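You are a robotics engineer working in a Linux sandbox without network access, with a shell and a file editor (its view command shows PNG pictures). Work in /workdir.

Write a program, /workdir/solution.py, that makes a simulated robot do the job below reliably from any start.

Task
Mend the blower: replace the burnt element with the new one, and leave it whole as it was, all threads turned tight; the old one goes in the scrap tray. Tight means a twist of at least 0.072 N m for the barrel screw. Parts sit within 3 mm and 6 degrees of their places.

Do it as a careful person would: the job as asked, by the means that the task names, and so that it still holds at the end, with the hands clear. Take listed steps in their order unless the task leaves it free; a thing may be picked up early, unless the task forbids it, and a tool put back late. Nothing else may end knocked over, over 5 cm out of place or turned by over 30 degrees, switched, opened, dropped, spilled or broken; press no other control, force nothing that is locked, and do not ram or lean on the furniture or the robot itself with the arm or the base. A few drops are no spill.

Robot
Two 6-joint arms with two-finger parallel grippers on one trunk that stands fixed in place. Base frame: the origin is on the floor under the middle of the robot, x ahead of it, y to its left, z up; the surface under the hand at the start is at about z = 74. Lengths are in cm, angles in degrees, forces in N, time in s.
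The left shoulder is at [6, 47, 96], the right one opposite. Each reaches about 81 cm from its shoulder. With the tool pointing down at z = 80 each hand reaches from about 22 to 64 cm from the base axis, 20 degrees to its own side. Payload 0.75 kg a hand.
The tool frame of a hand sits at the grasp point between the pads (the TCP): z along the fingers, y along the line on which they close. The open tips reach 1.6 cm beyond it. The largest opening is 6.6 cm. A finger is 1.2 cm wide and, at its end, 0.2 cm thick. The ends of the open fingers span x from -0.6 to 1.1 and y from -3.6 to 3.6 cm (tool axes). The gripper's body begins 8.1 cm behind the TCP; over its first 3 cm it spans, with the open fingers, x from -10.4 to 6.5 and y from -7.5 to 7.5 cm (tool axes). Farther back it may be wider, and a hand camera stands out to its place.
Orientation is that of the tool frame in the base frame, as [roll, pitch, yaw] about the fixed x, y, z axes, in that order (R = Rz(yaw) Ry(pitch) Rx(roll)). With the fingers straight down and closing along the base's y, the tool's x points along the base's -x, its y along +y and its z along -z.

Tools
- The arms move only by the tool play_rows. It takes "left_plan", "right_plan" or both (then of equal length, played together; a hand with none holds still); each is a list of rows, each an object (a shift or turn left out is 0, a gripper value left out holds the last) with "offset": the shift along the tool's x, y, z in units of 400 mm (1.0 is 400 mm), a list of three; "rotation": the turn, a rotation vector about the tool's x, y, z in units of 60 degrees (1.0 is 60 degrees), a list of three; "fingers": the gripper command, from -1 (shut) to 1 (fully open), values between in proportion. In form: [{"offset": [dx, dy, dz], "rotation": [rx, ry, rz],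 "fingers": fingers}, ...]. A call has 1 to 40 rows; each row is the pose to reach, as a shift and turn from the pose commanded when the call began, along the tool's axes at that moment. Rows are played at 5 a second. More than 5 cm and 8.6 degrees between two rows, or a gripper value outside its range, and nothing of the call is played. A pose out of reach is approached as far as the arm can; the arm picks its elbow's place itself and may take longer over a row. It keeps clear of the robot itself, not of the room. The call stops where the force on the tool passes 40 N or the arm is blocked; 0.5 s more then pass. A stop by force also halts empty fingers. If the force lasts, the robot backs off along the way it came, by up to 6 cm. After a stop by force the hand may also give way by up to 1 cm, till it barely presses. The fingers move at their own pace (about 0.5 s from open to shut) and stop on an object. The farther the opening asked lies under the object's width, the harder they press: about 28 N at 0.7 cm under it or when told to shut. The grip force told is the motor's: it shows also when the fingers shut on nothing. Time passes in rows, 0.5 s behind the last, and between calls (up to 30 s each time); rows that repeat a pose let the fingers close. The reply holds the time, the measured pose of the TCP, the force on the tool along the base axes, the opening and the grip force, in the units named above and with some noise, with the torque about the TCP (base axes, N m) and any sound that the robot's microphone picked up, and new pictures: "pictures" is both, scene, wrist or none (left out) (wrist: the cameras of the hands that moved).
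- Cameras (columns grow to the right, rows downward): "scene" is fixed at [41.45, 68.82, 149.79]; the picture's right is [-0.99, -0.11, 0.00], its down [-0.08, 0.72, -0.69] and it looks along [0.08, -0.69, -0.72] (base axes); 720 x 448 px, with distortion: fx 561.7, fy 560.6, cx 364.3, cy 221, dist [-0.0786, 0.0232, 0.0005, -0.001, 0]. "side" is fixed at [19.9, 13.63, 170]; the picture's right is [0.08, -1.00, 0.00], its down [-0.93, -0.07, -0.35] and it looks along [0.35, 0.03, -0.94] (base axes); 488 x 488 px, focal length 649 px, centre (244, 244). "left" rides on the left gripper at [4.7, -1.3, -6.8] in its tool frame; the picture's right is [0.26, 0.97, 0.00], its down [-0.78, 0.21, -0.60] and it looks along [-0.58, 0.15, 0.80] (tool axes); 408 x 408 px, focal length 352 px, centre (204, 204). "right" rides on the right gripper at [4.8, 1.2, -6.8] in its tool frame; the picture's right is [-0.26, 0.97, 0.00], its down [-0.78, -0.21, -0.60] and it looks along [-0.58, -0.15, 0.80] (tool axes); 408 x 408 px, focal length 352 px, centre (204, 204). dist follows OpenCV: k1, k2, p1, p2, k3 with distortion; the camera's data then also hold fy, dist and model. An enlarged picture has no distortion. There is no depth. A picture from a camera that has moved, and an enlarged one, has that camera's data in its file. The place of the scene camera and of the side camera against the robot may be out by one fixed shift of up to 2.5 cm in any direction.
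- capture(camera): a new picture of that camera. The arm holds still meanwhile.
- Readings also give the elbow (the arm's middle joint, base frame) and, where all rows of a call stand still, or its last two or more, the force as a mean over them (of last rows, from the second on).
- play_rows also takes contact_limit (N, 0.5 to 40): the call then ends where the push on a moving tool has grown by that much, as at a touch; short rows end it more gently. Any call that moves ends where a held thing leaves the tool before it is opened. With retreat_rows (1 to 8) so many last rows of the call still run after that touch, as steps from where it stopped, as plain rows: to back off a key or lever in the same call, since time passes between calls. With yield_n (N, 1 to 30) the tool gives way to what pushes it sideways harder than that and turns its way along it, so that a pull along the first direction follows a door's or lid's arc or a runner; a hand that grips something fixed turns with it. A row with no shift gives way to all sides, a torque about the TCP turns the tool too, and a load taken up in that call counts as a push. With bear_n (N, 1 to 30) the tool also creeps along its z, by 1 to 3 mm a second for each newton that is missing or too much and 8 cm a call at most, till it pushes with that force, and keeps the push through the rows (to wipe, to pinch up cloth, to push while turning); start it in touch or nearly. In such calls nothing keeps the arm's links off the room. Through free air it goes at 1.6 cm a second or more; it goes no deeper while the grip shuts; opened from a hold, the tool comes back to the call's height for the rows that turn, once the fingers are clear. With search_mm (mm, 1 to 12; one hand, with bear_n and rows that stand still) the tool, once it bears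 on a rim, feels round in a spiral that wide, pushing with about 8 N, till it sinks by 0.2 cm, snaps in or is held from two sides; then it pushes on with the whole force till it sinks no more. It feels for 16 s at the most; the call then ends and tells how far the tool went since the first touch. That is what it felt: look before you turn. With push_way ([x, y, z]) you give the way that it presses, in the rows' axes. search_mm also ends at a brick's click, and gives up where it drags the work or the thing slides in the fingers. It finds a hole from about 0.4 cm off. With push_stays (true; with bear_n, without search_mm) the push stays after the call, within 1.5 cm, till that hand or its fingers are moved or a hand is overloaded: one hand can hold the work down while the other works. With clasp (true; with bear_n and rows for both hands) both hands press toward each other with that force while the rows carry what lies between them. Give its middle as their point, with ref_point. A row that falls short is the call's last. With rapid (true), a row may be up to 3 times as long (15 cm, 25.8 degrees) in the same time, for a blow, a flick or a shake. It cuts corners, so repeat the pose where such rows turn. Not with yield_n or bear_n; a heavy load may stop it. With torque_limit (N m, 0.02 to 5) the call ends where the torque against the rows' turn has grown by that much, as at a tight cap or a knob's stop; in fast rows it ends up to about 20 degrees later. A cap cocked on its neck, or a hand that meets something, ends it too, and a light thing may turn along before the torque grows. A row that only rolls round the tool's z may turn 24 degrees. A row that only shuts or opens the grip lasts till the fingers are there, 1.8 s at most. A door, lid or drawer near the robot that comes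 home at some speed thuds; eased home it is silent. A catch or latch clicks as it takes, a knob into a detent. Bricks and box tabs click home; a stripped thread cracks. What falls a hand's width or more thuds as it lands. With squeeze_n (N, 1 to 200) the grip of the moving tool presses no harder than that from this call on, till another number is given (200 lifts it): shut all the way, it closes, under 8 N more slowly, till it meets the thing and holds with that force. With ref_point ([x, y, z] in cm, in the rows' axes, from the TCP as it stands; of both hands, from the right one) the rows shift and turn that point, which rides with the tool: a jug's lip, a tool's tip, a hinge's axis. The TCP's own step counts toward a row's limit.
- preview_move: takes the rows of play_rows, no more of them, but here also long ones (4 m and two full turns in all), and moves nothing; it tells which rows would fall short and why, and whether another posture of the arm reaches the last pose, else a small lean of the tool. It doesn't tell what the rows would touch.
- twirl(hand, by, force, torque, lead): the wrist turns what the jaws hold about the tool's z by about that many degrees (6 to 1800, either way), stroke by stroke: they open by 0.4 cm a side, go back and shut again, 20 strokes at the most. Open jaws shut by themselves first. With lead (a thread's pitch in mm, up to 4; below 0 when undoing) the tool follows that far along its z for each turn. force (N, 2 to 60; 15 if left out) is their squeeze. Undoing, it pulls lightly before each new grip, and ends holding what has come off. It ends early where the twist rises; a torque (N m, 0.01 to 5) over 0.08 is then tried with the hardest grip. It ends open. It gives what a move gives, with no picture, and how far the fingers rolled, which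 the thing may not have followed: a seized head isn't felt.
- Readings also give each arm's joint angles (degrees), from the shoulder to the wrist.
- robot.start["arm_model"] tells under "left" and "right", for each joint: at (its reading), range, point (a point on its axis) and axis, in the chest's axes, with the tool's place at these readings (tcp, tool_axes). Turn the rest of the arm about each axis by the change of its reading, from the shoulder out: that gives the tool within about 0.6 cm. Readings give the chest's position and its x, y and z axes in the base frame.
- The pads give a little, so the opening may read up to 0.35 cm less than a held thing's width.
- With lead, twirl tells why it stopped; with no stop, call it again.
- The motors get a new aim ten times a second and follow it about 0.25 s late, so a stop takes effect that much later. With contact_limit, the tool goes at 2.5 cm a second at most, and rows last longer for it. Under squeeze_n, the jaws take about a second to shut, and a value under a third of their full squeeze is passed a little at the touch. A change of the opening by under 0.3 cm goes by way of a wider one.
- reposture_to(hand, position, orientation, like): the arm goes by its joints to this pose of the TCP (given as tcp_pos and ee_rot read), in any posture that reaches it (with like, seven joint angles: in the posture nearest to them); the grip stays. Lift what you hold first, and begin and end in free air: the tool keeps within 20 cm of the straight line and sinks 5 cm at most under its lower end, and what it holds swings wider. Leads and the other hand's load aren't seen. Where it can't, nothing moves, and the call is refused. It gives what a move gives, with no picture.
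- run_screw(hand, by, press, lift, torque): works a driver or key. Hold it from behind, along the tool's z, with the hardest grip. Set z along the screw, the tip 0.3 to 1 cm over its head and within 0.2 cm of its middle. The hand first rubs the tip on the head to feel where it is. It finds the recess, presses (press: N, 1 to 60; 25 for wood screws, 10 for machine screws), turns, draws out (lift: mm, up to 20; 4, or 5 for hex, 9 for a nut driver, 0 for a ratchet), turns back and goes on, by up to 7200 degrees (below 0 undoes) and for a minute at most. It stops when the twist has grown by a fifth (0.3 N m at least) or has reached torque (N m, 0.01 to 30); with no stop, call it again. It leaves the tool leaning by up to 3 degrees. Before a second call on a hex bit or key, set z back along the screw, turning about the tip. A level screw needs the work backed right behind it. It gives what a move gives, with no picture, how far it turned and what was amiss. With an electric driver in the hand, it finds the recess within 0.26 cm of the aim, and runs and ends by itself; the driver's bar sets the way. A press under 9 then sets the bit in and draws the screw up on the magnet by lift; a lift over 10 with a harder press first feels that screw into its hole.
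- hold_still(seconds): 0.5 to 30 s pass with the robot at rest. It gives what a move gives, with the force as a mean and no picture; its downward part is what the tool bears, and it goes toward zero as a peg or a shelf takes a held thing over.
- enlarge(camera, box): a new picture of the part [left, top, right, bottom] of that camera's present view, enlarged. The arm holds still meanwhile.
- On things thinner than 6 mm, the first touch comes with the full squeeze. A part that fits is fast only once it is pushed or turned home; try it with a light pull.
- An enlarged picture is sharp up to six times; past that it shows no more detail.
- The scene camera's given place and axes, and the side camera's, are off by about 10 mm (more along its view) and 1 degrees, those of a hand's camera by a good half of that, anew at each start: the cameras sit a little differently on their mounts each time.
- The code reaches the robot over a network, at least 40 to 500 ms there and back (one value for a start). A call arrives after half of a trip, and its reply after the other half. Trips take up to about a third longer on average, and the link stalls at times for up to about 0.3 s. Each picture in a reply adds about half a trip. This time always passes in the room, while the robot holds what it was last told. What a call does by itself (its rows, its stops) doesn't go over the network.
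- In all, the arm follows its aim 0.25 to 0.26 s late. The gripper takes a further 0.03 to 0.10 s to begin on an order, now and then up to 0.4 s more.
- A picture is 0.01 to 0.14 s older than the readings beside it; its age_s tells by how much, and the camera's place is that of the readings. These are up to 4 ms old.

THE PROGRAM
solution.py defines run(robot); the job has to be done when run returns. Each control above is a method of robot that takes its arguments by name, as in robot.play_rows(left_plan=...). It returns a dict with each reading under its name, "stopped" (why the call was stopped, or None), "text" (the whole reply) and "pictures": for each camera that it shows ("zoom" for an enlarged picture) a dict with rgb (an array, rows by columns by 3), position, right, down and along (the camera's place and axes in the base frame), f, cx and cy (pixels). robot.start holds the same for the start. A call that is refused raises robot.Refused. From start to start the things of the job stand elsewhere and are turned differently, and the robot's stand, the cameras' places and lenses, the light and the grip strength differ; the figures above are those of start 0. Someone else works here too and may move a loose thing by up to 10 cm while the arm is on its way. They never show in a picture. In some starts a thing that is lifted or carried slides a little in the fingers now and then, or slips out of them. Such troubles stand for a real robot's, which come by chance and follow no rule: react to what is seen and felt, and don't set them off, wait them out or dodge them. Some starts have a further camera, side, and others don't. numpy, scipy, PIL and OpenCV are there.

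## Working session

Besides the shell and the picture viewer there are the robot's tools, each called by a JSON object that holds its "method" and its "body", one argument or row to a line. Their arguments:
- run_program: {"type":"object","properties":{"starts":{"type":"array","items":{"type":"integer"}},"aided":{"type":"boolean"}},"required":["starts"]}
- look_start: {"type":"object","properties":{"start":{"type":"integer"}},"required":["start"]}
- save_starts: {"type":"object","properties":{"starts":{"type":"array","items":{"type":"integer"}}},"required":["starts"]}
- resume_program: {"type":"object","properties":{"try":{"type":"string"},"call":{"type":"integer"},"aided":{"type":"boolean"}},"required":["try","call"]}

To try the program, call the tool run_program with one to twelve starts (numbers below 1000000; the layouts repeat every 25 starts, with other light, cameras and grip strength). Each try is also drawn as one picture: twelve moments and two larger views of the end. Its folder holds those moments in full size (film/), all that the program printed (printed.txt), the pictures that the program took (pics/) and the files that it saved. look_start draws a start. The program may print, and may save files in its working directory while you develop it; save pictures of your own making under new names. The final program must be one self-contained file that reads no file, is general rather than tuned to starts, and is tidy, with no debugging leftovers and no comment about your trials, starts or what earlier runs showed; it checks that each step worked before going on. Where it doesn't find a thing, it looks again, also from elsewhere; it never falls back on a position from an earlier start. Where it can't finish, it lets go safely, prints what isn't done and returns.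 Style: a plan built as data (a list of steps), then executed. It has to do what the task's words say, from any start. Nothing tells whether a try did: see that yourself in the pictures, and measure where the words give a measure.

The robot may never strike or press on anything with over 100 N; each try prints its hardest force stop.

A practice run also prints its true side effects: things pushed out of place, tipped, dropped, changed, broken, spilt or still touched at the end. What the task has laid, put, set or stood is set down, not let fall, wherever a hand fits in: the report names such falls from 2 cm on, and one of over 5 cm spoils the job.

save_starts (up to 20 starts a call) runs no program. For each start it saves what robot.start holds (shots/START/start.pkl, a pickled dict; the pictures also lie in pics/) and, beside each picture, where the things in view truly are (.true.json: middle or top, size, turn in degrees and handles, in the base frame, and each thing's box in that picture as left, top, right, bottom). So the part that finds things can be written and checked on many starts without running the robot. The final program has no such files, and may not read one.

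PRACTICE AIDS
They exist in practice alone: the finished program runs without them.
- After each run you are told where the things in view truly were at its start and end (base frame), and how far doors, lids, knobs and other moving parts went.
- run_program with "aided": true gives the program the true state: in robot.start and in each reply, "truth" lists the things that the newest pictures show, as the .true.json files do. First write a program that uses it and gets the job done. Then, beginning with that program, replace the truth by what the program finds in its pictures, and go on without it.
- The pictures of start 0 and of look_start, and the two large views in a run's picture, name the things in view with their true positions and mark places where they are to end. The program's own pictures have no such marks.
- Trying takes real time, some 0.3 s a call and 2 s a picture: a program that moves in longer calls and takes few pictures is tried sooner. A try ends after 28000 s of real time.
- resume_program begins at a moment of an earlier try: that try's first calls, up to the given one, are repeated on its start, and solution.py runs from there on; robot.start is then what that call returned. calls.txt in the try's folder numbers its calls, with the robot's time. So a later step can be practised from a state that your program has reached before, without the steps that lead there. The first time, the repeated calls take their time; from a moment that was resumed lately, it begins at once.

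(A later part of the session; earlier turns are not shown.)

```bash
cd /workdir; cat dev/src/e_vision.py dev/src/f_world.py
```

```text
# ---------------------------------------------------------------- pictures

class View:
    """One picture, and the fitting of a model's edges to it. Poses are in the camera's frame."""

    def __init__(self, picture):
        self.rgb = picture["rgb"].astype(np.float32)
        self.f = picture["f"]
        self.centre = vec(picture["cx"], picture["cy"]) - 0.5
        self.size = vec(*self.rgb.shape[1::-1])
        self.random = np.random.default_rng(0)
        self.slope_maps = {}

    def project(self, points):
        return self.centre + self.f * points[..., :2] / np.maximum(points[..., 2:], 0.5)

    def ray(self, pixels):
        flat = (np.asarray(pixels, float) - self.centre) / self.f
        return unit(np.concatenate([flat, np.ones(flat.shape[:-1] + (1,))], axis=-1))

    def within(self, pixels, border=0):
        return np.all((pixels > border) & (pixels < self.size - 1 - border), axis=-1)

    def colours(self, pixels):
        flat = pixels.reshape(len(pixels), -1, 2).astype(np.float32)
        found = cv2.remap(self.rgb, flat, None, cv2.INTER_LINEAR, borderMode=cv2.BORDER_REPLICATE)
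        return found.reshape(pixels.shape[:-1] + (3,))

    def trace(self, model, p, R, screen, border=3, most=500):
        """Points along the model's visible edges: in its own frame, with their normals and tones."""
        eye = -R.T @ p
        ends, outward, tone = model.edges(eye)
        seen = ends @ R.T + p
        span = np.linalg.norm(seen[:, 1] - seen[:, 0], axis=1)
        pieces = np.ceil(span / 0.5).astype(int)
        edge = np.repeat(np.arange(len(ends)), pieces)
        rank = np.arange(len(edge)) - np.repeat(np.cumsum(pieces) - pieces, pieces)
        shares = (rank[:, None] + [0, 1]) / pieces[edge, None]
        parts = ends[edge, :1] + shares[..., None] * (ends[edge, 1:] - ends[edge, :1])
        seen = parts @ R.T + p
        pixels = self.project(seen)
        way = pixels[:, 1] - pixels[:, 0]
        length = np.linalg.norm(way, axis=1) * (seen[..., 2].min(axis=1) > 1.5)
        length *= self.within(pixels[:, 0], -20) | self.within(pixels[:, 1], -20)
        run = np.r_[0, np.cumsum(length)]
        stations = np.arange(1, run[-1], max(2.5, run[-1] / most))
        part = np.searchsorted(run, stations) - 1
        share = ((stations - run[part]) / length[part])[:, None]
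        local = parts[part, 0] * (1 - share) + parts[part, 1] * share
        points = local @ R.T + p
        normals = unit(way[part, ::-1] * [1, -1])
        out = self.project(points + 0.01 * unit(outward[edge[part]]) @ R.T) - self.project(points)
        normals *= np.where(np.sum(normals * out, axis=1) < 0, -1, 1)[:, None]
        own = model.quads[model.solid & model.facing(eye)] @ R.T + p
        keep = self.within(self.project(points), border) & ~hidden(points, own)
        aside = np.c_[normals, np.zeros(len(points))] * points[:, 2:] * 3.5 / self.f
        for side in (-1, 1):
            keep[keep] = ~hidden((points + side * aside)[keep], screen, 0.25)
        return local[keep], normals[keep], tone[edge[part]][keep]

    def shifts(self, points, pivot):
        """How the points' pixels move with a shift of the model and a turn about the pivot."""
        x, y, z = points.T
        lens = self.f / z[:, None, None] * np.stack([np.c_[z / z, 0 * z, -x / z], np.c_[0 * z, z / z, -y / z]], 1)
        return np.concatenate([lens, np.radians(np.cross((points - pivot)[:, None], lens))], axis=2)

    def slopes(self, blur):
        if blur not in self.slope_maps:
            soft = cv2.GaussianBlur(self.rgb, (0, 0), blur) @ TONES.T
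            self.slope_maps[blur] = np.stack(np.gradient(soft, axis=(1, 0)), axis=-1) * blur / 7
        return self.slope_maps[blur]

    def agreement(self, pixels, normals, tones, blur):
        """How well each of many placings of the same edge points lies on edges of the picture."""
        column, row = np.moveaxis(np.clip(pixels + 0.5, 0, self.size - 1).astype(int), -1, 0)
        slope = self.slopes(blur)[row, column, tones]
        across = -np.sum(slope * normals, axis=-1)
        along = np.abs(slope[..., 0] * normals[..., 1] - slope[..., 1] * normals[..., 0])
        strength = np.maximum(np.where(tones == ANY, 0.7 * np.abs(across), across) - 0.6 * along, 0)
        return np.mean(strength / (1 + strength) * self.within(pixels), axis=-1)

    def search(self, model, p, R, spread, screen):
        """The shift and turn, among those that the spread allows, at which the model agrees best."""
        local, normals, tones = self.trace(model, p, R, screen, border=-20, most=220)
        if len(local) < 15:
            return np.zeros(6)
        points = local @ R.T + p
        root = np.linalg.cholesky(spread)
        J = self.shifts(points, p) @ root
        _, reach, modes = np.linalg.svd(J.reshape(-1, 6) / np.sqrt(len(points)), full_matrices=False)
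        if reach[0] < 1:
            return np.zeros(6)
        J = (J @ modes.T).reshape(-1, 6).astype(np.float32)
        pixels = self.project(points).astype(np.float32)
        count = int(np.clip(60 * np.prod(np.maximum(reach / 2.5, 1)), 400, 6000))
        trials = 1.3 * self.random.standard_normal((count, 6))
        for blur in (3, 3, 2, 2, 1, 1) if reach[0] > 4 else (2, 1, 1):
            placed = pixels + (trials.astype(np.float32) @ J.T).reshape(len(trials), -1, 2)
            score = self.agreement(placed, normals, tones, blur) - 0.002 * np.sum(trials ** 2, axis=1)
            best = trials[np.argsort(-score)[:30]]
            steps = np.minimum(0.9 * blur / np.maximum(reach, 1e-6), 0.5)
            trials = np.vstack([best, np.repeat(best, 20, axis=0) + steps * self.random.standard_normal((600, 6))])
        return root @ modes.T @ best[0]

    def scan(self, model, places, R):
        """How well the model agrees with the picture at each of these places, turned as given."""
        seen = self.within(self.project(places), 8) & (places[:, 2] > 3)
        scores = np.zeros(len(places))
        if not seen.any():
            return scores
        cells = (self.project(places) // 110) @ (1, 100)
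        for cell in np.unique(cells[seen]):
            group = seen & (cells == cell)
            local, normals, tones = self.trace(model, places[group].mean(axis=0), R, np.zeros((0, 4, 3)), -500, 110)
            if len(local) >= 15:
                pixels = self.project((places[group, None] + local @ R.T).astype(np.float32))
                scores[group] = self.agreement(pixels, normals, tones, 3)
        return scores

    def nearest_edges(self, pixels, normals, tones, reach):
        """How far along its normal each point's edge lies, and how strong it is."""
        steps = np.arange(-reach - 2, reach + 2.01, 0.5)
        line = pixels[:, None] + steps[:, None] * normals[:, None]
        along = normals[:, None, ::-1] * [1, -1]
        profile = sum(self.colours(line + k * along) for k in (-1, 0, 1)) / 3
        kernel = vec(1, 2.6, 3, 1.9, 0, -1.9, -3, -2.6, -1) / 19.7
        fall = np.lib.stride_tricks.sliding_window_view(profile, 9, axis=1) @ kernel
        steps = steps[4:-4]
        strength = np.where((tones == ANY)[:, None], np.linalg.norm(fall, axis=2),
                            np.einsum("nkc,nc->nk", fall, TONES[tones]))
        before, peak, after = strength[:, :-2], strength[:, 1:-1], strength[:, 2:]
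        merit = np.sqrt(np.clip(peak, 0, 40)) * np.exp(-(steps[1:-1] / reach) ** 2)
        merit *= (peak >= before) & (peak > after)
        best = np.arange(len(pixels)), merit.argmax(axis=1)
        bend = np.minimum(before[best] - 2 * peak[best] + after[best], -1e-6)
        return steps[1:-1][best[1]] + 0.25 * (before[best] - after[best]) / bend, peak[best] * (merit[best] > 0)

    def fit(self, model, p, R, spread, screen):
        """Fits a model that is expected at this pose, give or take the spread (a covariance).

        Returns its shift and turn, their covariance, the share of its edges found, and their number.
        """
        change, prior = self.search(model, p, R, spread, screen), np.linalg.inv(spread)
        for reach, retrace in ((5, True), (4, False), (3, True), (2.5, False), (2, False)):
            at, axes = p + change[:3], turn(change[3:]) @ R
            if retrace:
                local, normals, tones = self.trace(model, at, axes, screen)
                if len(local) < 15:
                    return np.zeros(6), spread, 0.0, len(local)
            points = local @ axes.T + at
            noise = np.hypot(0.45, 0.012 * self.f / points[:, 2])
            miss, strength = self.nearest_edges(self.project(points), normals, tones, reach + np.median(noise))
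            J = np.einsum("ni,nij->nj", normals, self.shifts(points, at))
            miss, start = np.where(strength > 0, miss, 99), change
            for _ in range(4):
                left = (miss - J @ (change - start)) / noise
                trust = np.clip((strength - 1.5) / 6, 0, 1) / (1 + (left / (0.6 * reach)) ** 2) ** 2
                weight = trust / noise ** 2 * min(0.35, 60 / len(points))
                information = prior + (J.T * weight) @ J
                change = np.linalg.solve(information, (J.T * weight) @ (miss + J @ start))
        found = (np.abs(left) < 2) & (strength > 3)
        return change, np.linalg.inv(information), float(found.mean()), len(points)


# ---------------------------------------------------------------- what is known

class Thing:
    """A rigid thing. Its pose is held in the frame of its parent: a thing, an arm, or the base (None)."""

    def __init__(self, name, model, slot):
        self.name, self.model, self.slot = name, model, slot
        self.parent = self.p = self.R = None


class World:
    """One Kalman filter over the errors of both arms and the poses of all things."""

    ARM_SPREAD = np.r_[1, 2, 2.5, 2, 2.5, 2, 0, [0.008] * 4, 0, 0.35, 0.35, 0.8, [0.45] * 3, [0.08] * 3, [0.15] * 3]

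    def __init__(self, link):
        self.link = link
        self.left, self.right = self.arms = Arm(link, "left"), Arm(link, "right")
        self.slots = {arm: slice(k * ARM_ERRORS, (k + 1) * ARM_ERRORS) for k, arm in enumerate(self.arms)}
        self.things = {name: Thing(name, model, slice(2 * ARM_ERRORS + 6 * k, 2 * ARM_ERRORS + 6 * k + 6))
                       for k, (name, model) in enumerate(MODELS.items())}
        self.spread = np.diag(np.r_[self.ARM_SPREAD, self.ARM_SPREAD, np.zeros(6 * len(MODELS))] ** 2)
        self.joints = {arm: arm.q for arm in self.arms}
        self.mounts = {}
        for arm in self.arms:
            p, R = arm.pose()
            at, axes = self.camera_as_read(link.robot.start["pictures"][arm.side])
            self.mounts[arm] = R.T @ (at - p), R.T @ axes

    def __getitem__(self, name):
        return self.things[name]

    @staticmethod
    def camera_as_read(picture):
        return vec(*picture["position"]), orthonormal(np.c_[picture["right"], picture["down"], picture["along"]])

    def put(self, thing, parent, p, R, spread, pivot=ORIGIN):
        """Starts afresh on a thing: its pose in its parent's frame, and how unsure that is."""
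        thing.parent, thing.p, thing.R = parent, np.array(p, float), R
        self.spread[thing.slot, :] = self.spread[:, thing.slot] = 0
        self.loosen(thing, spread, pivot)

    def loosen(self, thing, spread, pivot=ORIGIN):
        """Allows that a thing has shifted, and turned about a point of its own (in its parent's axes)."""
        effect = np.diag(np.asarray(spread, float))
        effect[:3, 3:] = np.radians(np.cross(thing.R @ pivot, effect[3:, 3:])).T
        self.spread[thing.slot, thing.slot] += effect @ effect.T

    def relative(self, item, base):
        """The present pose of a thing or a hand in the frame of another."""
        self.catch_up()
        (p, R), (at, axes) = self.pose(item), self.pose(base)
        return axes.T @ (p - at), axes.T @ R

    def place_of(self, item, point=ORIGIN):
        p, R = self.relative(item, None)
        return p + R @ point

    def catch_up(self, arm=None, q=None):
        """Takes in the arms' readings. What was learnt of one posture fades as an arm leaves it."""
        for each in self.arms:
            joints = q if each is arm else each.q
            kept = np.exp(-norm((joints - self.joints[each]) * [1, 1, 1, 0.5, 0.5, 0.03]) / 40)
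            local = np.arange(self.slots[each].start, self.slots[each].stop)[LOCAL]
            each.errors[LOCAL] *= kept
            self.spread[local, :] *= kept
            self.spread[:, local] *= kept
            self.spread[local, local] += (1 - kept ** 2) * self.ARM_SPREAD[LOCAL] ** 2
            self.joints[each] = joints

    def pose(self, item, change=None):
        """The pose of a thing or a hand in the base frame, if the state were changed so."""
        change = np.zeros(len(self.spread)) if change is None else change
        if item is None:
            return np.zeros(3), np.eye(3)
        if isinstance(item, Arm):
            return item.pose_at(self.joints[item], item.errors + change[self.slots[item]])
        at, axes = self.pose(item.parent, change)
        own = change[item.slot]
        return at + axes @ (item.p + own[:3]), axes @ turn(own[3:]) @ item.R

    def camera(self, arm, change=None):
        change = np.zeros(len(self.spread)) if change is None else change
        p, R = self.pose(arm, change)
        error = (arm.errors + change[self.slots[arm]])[MOUNT]
        at, axes = self.mounts[arm]
        return p + R @ (at + axes @ error[:3]), R @ axes @ turn(error[3:])

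    def seen_from(self, arm, item, change=None):
        (p, R), (eye, axes) = self.pose(item, change), self.camera(arm, change)
        return axes.T @ (p - eye), axes.T @ R

    def sensitivity(self, arm, item, change):
        """How a thing's pose before a camera changes with the state."""
        p, R = self.seen_from(arm, item, change)
        owners, A = {arm}, np.zeros((6, len(change)))
        link = item
        while link is not None:
            owners.add(link)
            link = getattr(link, "parent", None)
        for owner in owners:
            slot = self.slots[owner] if isinstance(owner, Arm) else owner.slot
            for k in range(slot.start, slot.stop):
                probe = change.copy()
                probe[k] += 1e-3
                at, axes = self.seen_from(arm, item, probe)
                skew = axes @ R.T
                A[:, k] = np.r_[at - p, np.degrees([skew[2, 1], skew[0, 2], skew[1, 0]])] / 1e-3
        return p, R, A

    def screen(self, arm, view, but):
        """The faces of all else that may hide something from this camera."""
        items = [(thing, thing.model) for thing in self.things.values() if thing.p is not None]
        items += [(hand, hand_model(hand.gap)) for hand in self.arms]
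        faces = []
        for item, model in items:
            if item is not but:
                p, R = self.seen_from(arm, item)
                quads = model.quads[model.solid & model.facing(-R.T @ p)] @ R.T + p
                pixels = view.project(quads)
                faces.append(quads[np.all((pixels.max(axis=1) > -25) & (pixels.min(axis=1) < view.size + 25), axis=1)
                                   | (quads[..., 2].min(axis=1) < 0.5) & (quads[..., 2].max(axis=1) > 0.5)])
        return np.concatenate(faces)

    def accept(self, arm, picture):
        """Makes a hand camera's picture the present one."""
        at, axes = self.camera_as_read(picture)
        R = axes @ self.mounts[arm][1].T
        self.catch_up(arm, arm.chain.polish(at - R @ self.mounts[arm][0], R, arm.q, damping=1e-3))
        return View(picture)

    def snap(self, arm, around=None, width=None):
        """A new picture; with a point and a width in cm, an enlarged one of that part."""
        if around is None:
            return self.accept(arm, self.link.call("capture", camera=arm.side)["pictures"][arm.side])
        self.catch_up()
        whole = View(self.link.robot.start["pictures"][arm.side])
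        eye, axes = self.camera(arm)
        point = axes.T @ (around - eye)
        half = np.clip(whole.f * width / 2 / max(point[2], 1), 35, whole.size.min() / 2)
        middle = np.clip(whole.project(point), half, whole.size - half)
        box = np.r_[middle - half, middle + half].round().astype(int).tolist()
        return self.accept(arm, self.link.call("enlarge", camera=arm.side, box=box)["pictures"]["zoom"])

    def observe(self, arm, view, item, needed=0.4):
        """Fits a thing, or a hand's fingers, in a picture; learns from it if enough of it is found.

        Returns the share of its edges that were found, or None if it is not in view.
        """
        model = hand_model(item.gap) if isinstance(item, Arm) else item.model
        change = np.zeros(len(self.spread))
        p, R, A = self.sensitivity(arm, item, change)
        jitter = np.diag(vec(0.008, 0.008, 0.02, 0.03, 0.03, 0.03) ** 2)
        spread = A @ self.spread @ A.T + jitter
        step, narrowed, found, count = view.fit(model, p, R, spread, self.screen(arm, view, item))
        if count < 15:
            return None
        if found < needed or step @ np.linalg.solve(spread, step) > 45:
            return min(found, 0.99 * needed)
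        seen, seen_axes = p + step[:3], turn(step[3:]) @ R
        for attempt in range(2 if norm(step) > 1 else 1):
            if attempt:
                p, R, A = self.sensitivity(arm, item, change)
            spread = A @ self.spread @ A.T + jitter
            gain = np.linalg.solve(spread, A @ self.spread).T
            change = gain @ (np.r_[seen - p, rotvec(seen_axes @ R.T)] + A @ change)
            if not attempt:
                learnt = np.linalg.inv(narrowed) - np.linalg.inv(spread)
        self.spread -= gain @ (spread - np.linalg.inv(np.linalg.inv(spread) + learnt)) @ gain.T
        self.spread = (self.spread + self.spread.T) / 2
        for each in self.arms:
            each.errors += change[self.slots[each]]
        for thing in self.things.values():
            if thing.p is not None:
                thing.p, thing.R = thing.p + change[thing.slot][:3], turn(change[thing.slot][3:]) @ thing.R
        return found

    def find(self, arm, view, thing, rest, centre, radius, yaws, depth=0.15):
        """Searches a picture for a thing that rests on the mat, around a place in its parent's frame.

        rest(yaw) gives its height and its axes. Returns whether it was found.
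        """
        base, base_axes = self.seen_from(arm, thing.parent)
        steps = np.arange(-radius, radius, 0.014 * norm(base + base_axes @ centre))
        grid = np.array([(x, y, 0) for x in steps for y in steps if np.hypot(x, y) < radius]) + centre * (1, 1, 0)
        screen = self.screen(arm, view, thing)
        scores = np.array([view.scan(thing.model, base + (grid + rest(yaw)[0] * Z) @ base_axes.T,
                                     base_axes @ rest(yaw)[1]) for yaw in yaws])
        spread = vec(0.5 + depth / 2, 0.5 + depth / 2, depth, 3 * depth, 3 * depth, 6)
        to_camera = np.kron(np.eye(2), base_axes) * spread
        best = 0.6, None, None
        for _ in range(5):
            turned, place = np.unravel_index(scores.argmax(), scores.shape)
            height, R = rest(yaws[turned])
            p = grid[place] + height * Z
            step, _, found, count = view.fit(thing.model, base + base_axes @ p, base_axes @ R,
                                             to_camera @ to_camera.T, screen)
            whole = len(view.trace(thing.model, base + base_axes @ p, base_axes @ R, screen[:0], -500)[0])
            if count > 0.6 * whole and found > best[0]:
                best = found, p + base_axes.T @ step[:3] * (1, 1, 0), turn(base_axes.T @ step[3:] * Z) @ R
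            scores[np.ix_(np.abs(wrap(yaws - yaws[turned])) < 50, np.linalg.norm(grid - grid[place], axis=1) < 2.5)] = 0
        if best[1] is not None:
            self.put(thing, thing.parent, best[1], best[2], spread)
        return best[1] is not None
```

```bash
cd /workdir; cat dev/src/g_room.py dev/src/h_look.py; cat dev/S.py dev/dbg.py solution.py
```

```text
# ---------------------------------------------------------------- keeping clear

class Room:
    """The free space round one hand and what it holds, as it is now."""

    def __init__(self, world, arm, gap=None, but=()):
        world.catch_up()
        self.arm = arm
        self.own, others = [hand_model(arm.gap if gap is None else gap).cloud], [np.full((1, 3), 999.0)]
        for thing in world.things.values():
            if thing.p is None or thing in but:
                continue
            p, R = (thing.p, thing.R) if thing.parent is arm else world.pose(thing)
            (self.own if thing.parent is arm else others).append(thing.model.cloud @ R.T + p)
        for hand in world.arms:
            if hand is not arm and hand not in but:
                p, R = world.pose(hand)
                others.append(hand_model(hand.gap).cloud @ R.T + p)
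        self.floor = TABLE_HEIGHT
        if world["board"].p is not None:
            p, R = world.pose(world["board"])
            self.floor = p[2]
            others.append(BEYOND_MAT @ R.T + p)
        self.own, self.others = np.vstack(self.own), cKDTree(np.vstack(others))

    def clearance(self, p, R, most=3.0):
        """The least distance to another thing, with the tool at this pose."""
        return min(self.others.query(self.own @ R.T + p, distance_upper_bound=most)[0].min(), most)

    def height(self, p, R):
        return (self.own @ R[2]).min() + p[2] - self.floor

    def is_free(self, stops, margin):
        """Whether the way through these joint angles is free; its ends may be as tight as they are."""
        ends = [self.arm.pose_at(q) for q in (stops[0], stops[-1])]
        room = [min(self.clearance(*end), self.height(*end)) for end in ends]
        for a, b in zip(stops, stops[1:]):
            count = int(np.abs((b - a) * (1, 1, 1, 0.4, 0.5, 0.25)).max() / 2) + 2
            for share in np.linspace(0, 1, count):
                p, R = self.arm.pose_at(a + (b - a) * share)
                needed = min([margin] + [0.85 * free + 0.15 * norm(p - end[0]) for free, end in zip(room, ends)])
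                if min(self.clearance(p, R, margin), self.height(p, R)) < needed:
                    return False
        return True

    def aloft(self, q, lift, back):
        """Joint angles for the same axes, higher up and nearer to the shoulder."""
        p, R = self.arm.pose_at(q)
        inward = unit((self.arm.chain.shoulder - p) * (1, 1, 0))
        for extra in range(0, 30, 2):
            raised = self.arm.joints_for(p + lift * Z + (back + extra) * inward, R, q)
            if raised is not None:
                return raised
        return q

    def route(self, goal):
        """Joint angles through which the hand gets to the goal without touching anything."""
        start = self.arm.q
        for margin in (2.5, 1.2):
            for rise, fall, back in ((0, 0, 0), (5, 0, 0), (0, 5, 0), (5, 5, 0), (12, 0, 0), (0, 12, 0), (12, 12, 0),
                                     (3, 3, 10), (22, 5, 0), (5, 22, 0), (12, 12, 12), (22, 22, 0), (22, 22, 12)):
                stops = [start] + [self.aloft(q, lift, back) for q, lift in ((start, rise), (goal, fall)) if lift]
                if self.is_free(stops + [goal], margin):
                    return stops[1:] + [goal]
        raise Trouble(f"there is no free way for the {self.arm.side} hand")


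# ---------------------------------------------------------------- looking

def standing(yaw):
    return 0.0, turn(Z * yaw)


def lying(height):
    return lambda yaw: (height, frame(heading(yaw), Z))


# How each thing rests on the mat, and the turns in which to search for it.
RESTING = {"driver": (lying(1.5), np.arange(0, 360, 9)), "tray": (standing, np.arange(0, 180, 10)),
           "new element": (lying(1.14), np.arange(0, 360, 15)), "burnt element": (lying(1.14), np.arange(0, 360, 15)),
           "barrel": (standing, np.arange(0, 180, 15)), "sleeve": (standing, np.zeros(1)),
           "guard": (standing, np.zeros(1)), "nozzle": (standing, np.zeros(1))}
# The stack from the inside out, with the height of each part's foot over the plate.
SEATS = {"burnt element": 0, "new element": 0, "sleeve": 0, "barrel": 0, "guard": 0, "nozzle": 6.9}
ON_MAT = vec(0.3, 0.3, 0.02, 0.1, 0.1, 3)
WELL_SEEN = 0.55


class Eyes:
    """Moves the hands through free air and finds things with their cameras."""

    def __init__(self, robot):
        self.link = Link(robot)
        self.world = World(self.link)
        self.left, self.right = self.world.arms
        self.board, self.blower = self.world["board"], self.world["blower"]

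    def travel(self, arm, p, R, about=ORIGIN):
        """Takes a point of the tool to p, round whatever is in the way."""
        R = arm.leaned(p, R, about)
        for stop in Room(self.world, arm).route(arm.reach(p - R @ about, R)):
            arm.sweep(stop)

    def stand_by(self, arm):
        spot = arm.chain.shoulder + vec(24, -0.4 * arm.chain.shoulder[1], 10)
        if norm(arm.pose()[0] - spot) > 6:
            self.travel(arm, spot, downward(bearing(arm.chain.shoulder - spot)))

    def face(self, arm, target, distance, side=0, tilt=0):
        """Aims a hand's camera at a point: from the shoulder's side, or from so many degrees round it."""
        at, axes = self.world.mounts[arm]
        sight = at + distance * axes @ unit(vec(0, -0.2, 1))
        room = Room(self.world, arm)
        for detour in (0, 30, -30, 60, -60, 100, -100):
            R = downward(bearing(arm.chain.shoulder - target) + side + detour) @ turn(Y * tilt)
            R = arm.leaned(target, R, sight)
            p = target - R @ sight
            if arm.joints_for(p, R) is not None and min(room.clearance(p, R), room.height(p, R)) > 1.5:
                return self.travel(arm, p, R)
        raise Trouble(f"the {arm.side} camera cannot be aimed at {np.round(target)}")

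    def nearer_arm(self, target):
        """The free hand that is nearer to a point; the other one is taken out of its way."""
        free = [arm for arm in self.world.arms if self.held_by(arm) is None] or self.world.arms
        chosen = min(free, key=lambda arm: norm(arm.chain.shoulder - target))
        self.stand_by(self.other(chosen))
        return chosen

    def other(self, arm):
        return self.right if arm is self.left else self.left

    def held_by(self, arm):
        return next((thing for thing in self.world.things.values() if thing.parent is arm), None)

    def see(self, arm, *items, around=None, width=None):
        """Takes a picture and learns from it; returns how much of the last item was found."""
        self.view = self.world.snap(arm, around, width)
        return [self.world.observe(arm, self.view, item) or 0 for item in items if self.is_known(item)][-1]

    @staticmethod
    def is_known(item):
        return isinstance(item, Arm) or item.p is not None

    def learn_mount(self, arm):
        """The fingers, at several openings, tell how the camera sits on the hand."""
        for side in (0, 50, -50):
            self.face(arm, vec(44, 0.3 * arm.chain.shoulder[1], TABLE_HEIGHT), 44, side)
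            found = []
            for opening in (3.2, 1.4, arm.OPENING):
                arm.set_fingers(opening)
                found.append(self.see(arm, arm))
            if min(found) > WELL_SEEN:
                return
        raise Trouble(f"the {arm.side} camera does not show its fingers clearly")

    def find_kit(self):
        world, arm = self.world, self.left
        for x, y, side in ((45, 16, 0), (45, 16, -50), (45, 34, 0), (45, -2, 0), (30, 16, 0), (58, 16, 0)):
            target = vec(x, y, TABLE_HEIGHT + 4)
            self.face(arm, target, 44, side)
            view = world.snap(arm)
            if world.find(arm, view, self.blower, lambda yaw: (TABLE_HEIGHT + PLATE_HEIGHT, turn(Z * yaw)),
                          target, 20, np.arange(0, 360, 9), depth=1.2):
                world.put(self.board, None, self.blower.p - PLATE_HEIGHT * Z, self.blower.R, (2, 2, 0.7, 0.1, 0.1, 3))
                world.put(self.blower, self.board, PLATE_HEIGHT * Z, UPRIGHT, (0.4, 0.4, 0.02, 0.03, 0.03, 3))
                for name, height in SEATS.items():
                    if name != "new element":
                        world.put(world[name], self.blower, height * Z, UPRIGHT, (0.04, 0.04, 0.03, 0.3, 0.3, 1))
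                if all((world.observe(arm, view, thing) or 0) > 0.5 for thing in (self.blower, self.board)):
                    return
                for thing in world.things.values():
                    thing.parent = thing.p = None
        raise Trouble("the blower is not to be seen")

    def seek(self, thing, near):
        """Searches the mat for a thing, from one lookout after another, the first ones near a place."""
        world = self.world
        rest, yaws = RESTING[thing.name]
        lookouts = [(*near[:2], 0), (*near[:2], 70), (0, 12, 0), (3, -18, -60), (-8, -22, 0), (0, 30, 0),
                    (6, 8, 80), (-8, 4, -70), (6, -32, 0)]
        thing.parent, thing.p = self.board, None
        for x, y, side in lookouts:
            centre = vec(x, y, 1)
            target = world.place_of(self.board, centre)
            arm = self.nearer_arm(target)
            try:
                self.face(arm, target, 38, side, 15)
            except Trouble:
                continue
            self.see(arm, self.blower, self.board)
            if world.find(arm, self.view, thing, rest, centre, 17, yaws):
                world.observe(arm, self.view, thing)
                return
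        raise Trouble(f"the {thing.name} is not to be seen")

    def survey(self):
        """Finds the kit, and learns from several views of it where the arms truly are."""
        world = self.world
        for arm in (self.right, self.left):
            self.learn_mount(arm)
            if arm is self.right:
                self.stand_by(arm)
        self.find_kit()
        for arm, views in ((self.left, ((0, -8, 34, 60, 0), (0, 10, 34, -80, 25), (0, 0, 30, 110, 15), (-4, 4, 28, 0, 20))),
                           (self.right, ((0, -12, 40, 0, 0), (-6, -22, 30, 70, 20), (-2, -18, 30, -70, 5)))):
            for x, y, distance, side, tilt in views:
                self.face(arm, world.place_of(self.board, vec(x, y, 4)), distance, side, tilt)
                self.see(arm, self.blower, self.board, world["guard"], world["nozzle"])
            self.stand_by(arm)
        for name, near in (("tray", (4, -26)), ("driver", (-9, -24)), ("new element", (4, -14))):
            self.seek(world[name], near)
import glob,pickle,sys,time
for _f in sorted(glob.glob('/workdir/dev/src/[a-y]_*.py')): exec(compile(open(_f).read(),_f,'exec'))
np.set_printoptions(precision=2,suppress=True,linewidth=200)
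START=pickle.load(open('/workdir/shots/0/start.pkl','rb'))
def slim(r): return {k:v for k,v in r.items() if k not in('pictures','text')}
def arms(robot):
    if 'arm_model' not in robot.start: robot.start['arm_model']=START['arm_model']
    k=Link(robot); return k,Arm(k,'left'),Arm(k,'right')
def truth(k,name):
    return [t for t in k.readings.get('truth',[]) if name in t['name'] and 'centre' in t]
def brief(k,name): print('     ',[(t['name'][:9],t['centre'],t['yaw'],t['tilt']) for t in truth(k,name)])
def extra(k):
    L=[l for l in k.readings['text'].split('\n') if not l.startswith(('time:','left_','right_','chest','left joints','right joints'))]
    if L: print('   TEXT',L)
def show(A,tag=''):
    print(tag,'t',A.link.readings['time'],A.read('tcp_pos'),A.read('ee_rot'),'F',A.read('wrist_force'),'M',A.read('moment'),'gap',A.gap,A.link.readings['stopped'] or '')
def Rm(e): return Rotation.from_euler('xyz',e,degrees=True).as_matrix()
def spin(A,tip,ax,ang,P=None,step=8.,dz=0):
    p0,R0=A.pose(); P=p0+R0@tip if P is None else P; a=R0@ax; n=int(max(1,np.ceil(abs(ang)/step))); Q=[]; q=A.q
    for i in range(1,n+1):
        R=turn(a*ang*i/n)@R0; q=A.reach(P+a*dz*i/n-R@tip,R,q); Q.append(q)
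    return Q
def cal0(L):
    L.errors[OFFSETS]=[0.3,0.45,-2.2,0,-2.1,0.4]
    G=turn([1.5,1.5,0])@downward(180); tip=vec(0,.05,12.85); S=vec(45.13,27.69,85.3)+[.09,.08,0]
    q=L.chain.solve(S-G@tip,G); p,R=L.pose_at(q); L.errors[18:21]=vec(45.5,27.1,85.2)-p-R@tip
    return L.errors[18:21],R[:,2]
def tr(k,*names):
    out=[]
    for n in names:
        for t in truth(k,n): out.append('%s %s y%s t%s'%(t['name'].split()[-1][:4],t['centre'],t['yaw'],t['tilt']))
    print('    ','; '.join(out),(k.readings['stopped'] or '')[:60],[l for l in k.readings['text'].split('\n') if 'heard' in l] or '')
# development hooks: logging of observations, truth comparison, state pickles
import json,os
LOG=[]; CALLS=[0]; VERB=[1]; TRUTH={}
_call=Link.call
def call(self,name,**kw):
    r=_call(self,name,**kw); CALLS[0]+=1
    for t in r.get('truth',[]):
        if 'centre' in t: TRUTH[t['name']]=dict(t,call=CALLS[0])
    if r.get('stopped') and VERB[0]: print('      ! call',CALLS[0],r['stopped'][:90])
    h=[l for l in r.get('text','').split('\n') if 'heard' in l]
    if h and VERB[0]: print('      ~ call',CALLS[0],h)
    return r
Link.call=call
_obs=World.observe
def observe(self,arm,view,item,*a,**k):
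    p0,R0=self.seen_from(arm,item); scr=self.screen(arm,view,item)
    f=_obs(self,arm,view,item,*a,**k); p,R=self.seen_from(arm,item)
    name=item.side+' hand' if isinstance(item,Arm) else item.name
    if not LOG or LOG[-1]['view'] is not view: LOG.append(dict(view=view,call=CALLS[0],arm=arm.side,gap=arm.gap,items=[]))
    LOG[-1]['items'].append((name,p0,R0,p,R,f))
    LOG[-1]['all']={t.name:self.seen_from(arm,t) for t in self.things.values() if t.p is not None}
    LOG[-1]['hands']=[(h.gap,*self.seen_from(arm,h)) for h in self.arms]
    if VERB[0]>1 and f is not None: print('      obs',CALLS[0],arm.side[0],name,'%.2f'%f,'d',R.T@(p-p0),R.T@rotvec(R@R0.T))
    return f
World.observe=observe
def savelog(name='log.pkl'):
    out=[dict(e,view=dict(rgb=e['view'].rgb.astype(np.uint8),f=e['view'].f,cx=e['view'].centre[0]+.5,cy=e['view'].centre[1]+.5)) for e in LOG]
    pickle.dump(out,open(name,'wb'))
def dump(job,name):
    w=job.world; ref=lambda x:None if x is None else ('arm',x.side) if isinstance(x,Arm) else ('thing',x.name)
    S=dict(calls=CALLS[0],spread=w.spread,arms={a.side:(a.errors,a.play_state,w.joints[a],w.mounts[a]) for a in w.arms},
       things={t.name:(ref(t.parent),t.p,t.R) for t in w.things.values()},model=job.link.robot.start['arm_model'],
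       notes={k:v for k,v in vars(job).items() if isinstance(v,(dict,list,float,int,np.ndarray))})
    pickle.dump(S,open(name,'wb'))
def restore(cls,robot,name):
    S=pickle.load(open(name,'rb')); robot.start['arm_model']=S['model']; robot.start['pictures']=START['pictures']
    job=cls(robot); w=job.world; CALLS[0]=S['calls']; w.spread=S['spread']
    for a in w.arms: a.errors,a.play_state,w.joints[a],w.mounts[a]=S['arms'][a.side]
    for n,(par,p,R) in S['things'].items():
        t=w[n]; t.p,t.R=p,R; t.parent=None if par is None else w[par[1]] if par[0]=='thing' else getattr(w,par[1])
    vars(job).update(S['notes']); return job
TN={'new element':('new element',vec(0,0,2.15)),'burnt element':('burnt element',vec(0,0,2.15)),'tray':('scrap tray',vec(0,0,1.4)),'driver':('cross screwdriver',vec(0,0,1.2)),
    'nozzle':('nozzle',vec(0,0,2.2)),'guard':('heat guard',vec(0,0,2.9)),'barrel':('steel barrel',vec(0,0,3.75)),'sleeve':('sleeve',vec(0,0,2.9)),'blower':('hand blower',vec(3.75,0,-4.55))}
def compare(job,*names):
    w=job.world; out=[]
    for n in names:
        T=[t for k,t in TRUTH.items() if TN[n][0] in k and ('hand blower'!=TN[n][0] or 'board' not in k)]
        if w[n].p is None or not T: out.append(n+' ?'); continue
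        t=T[0]; p,R=w.relative(w[n],None)
        out.append('%s err%s tilt %.1f/%s yaw %.0f/%s%s'%(n,p+R@TN[n][1]-t['centre'],angle_between(R[:,2],Z),t['tilt'],bearing(R[:,0]) if R[2,2]>.7 else bearing(R[:,2]),t['yaw'],'' if t['call']==CALLS[0] else ' (old %d)'%(CALLS[0]-t['call'])))
    print('   =',CALLS[0],'; '.join(out))
exec(open('/workdir/dev/S.py').read()); exec(open('/workdir/dev/dbg.py').read())
def run(robot):
    VERB[0]=1; t=time.time()
    job=Eyes(robot); w=job.world
    try:
        job.survey()
        for a in job.world.arms: print(a.errors[:6],a.errors[6:12]*100,a.errors[12:18],a.errors[18:])
        compare(job,'blower','nozzle','tray','driver','new element'); print(job.board.p,rotvec(job.board.R),job.blower.p)
        dump(job,'s0.pkl'); job.stand_by(job.left)
        for z,d,side,tilt in ((0,26,0,20),(0,24,90,20),(-3,18,-90,10),(2,15,30,-10),(6,15,-50,0),(9,14,120,-10),(-5,14,60,-15),(1,13,-130,-5),(2,22,-60,-25),(2,22,140,-25)):
            job.face(job.right,w.place_of(w['driver'],Z*z),d,side,tilt); job.see(job.right,job.board,w['driver'])
            if z>5: job.see(job.right,w['driver'],around=w.place_of(w['driver'],Z*10),width=4)
        job.stand_by(job.right)
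        for d,side,tilt in ((22,0,25),(15,0,10),(15,70,10),(14,-70,0),(14,130,20),(14,-130,20)):
            job.face(job.left,w.place_of(w['new element'],Z*2),d,side,tilt); job.see(job.left,job.board,w['tray'],w['new element']); job.see(job.left,w['new element'],around=w.place_of(w['new element'],Z*2.5),width=9)
    finally:
        savelog(); print(CALLS,time.time()-t,job.link.readings['time'])
```

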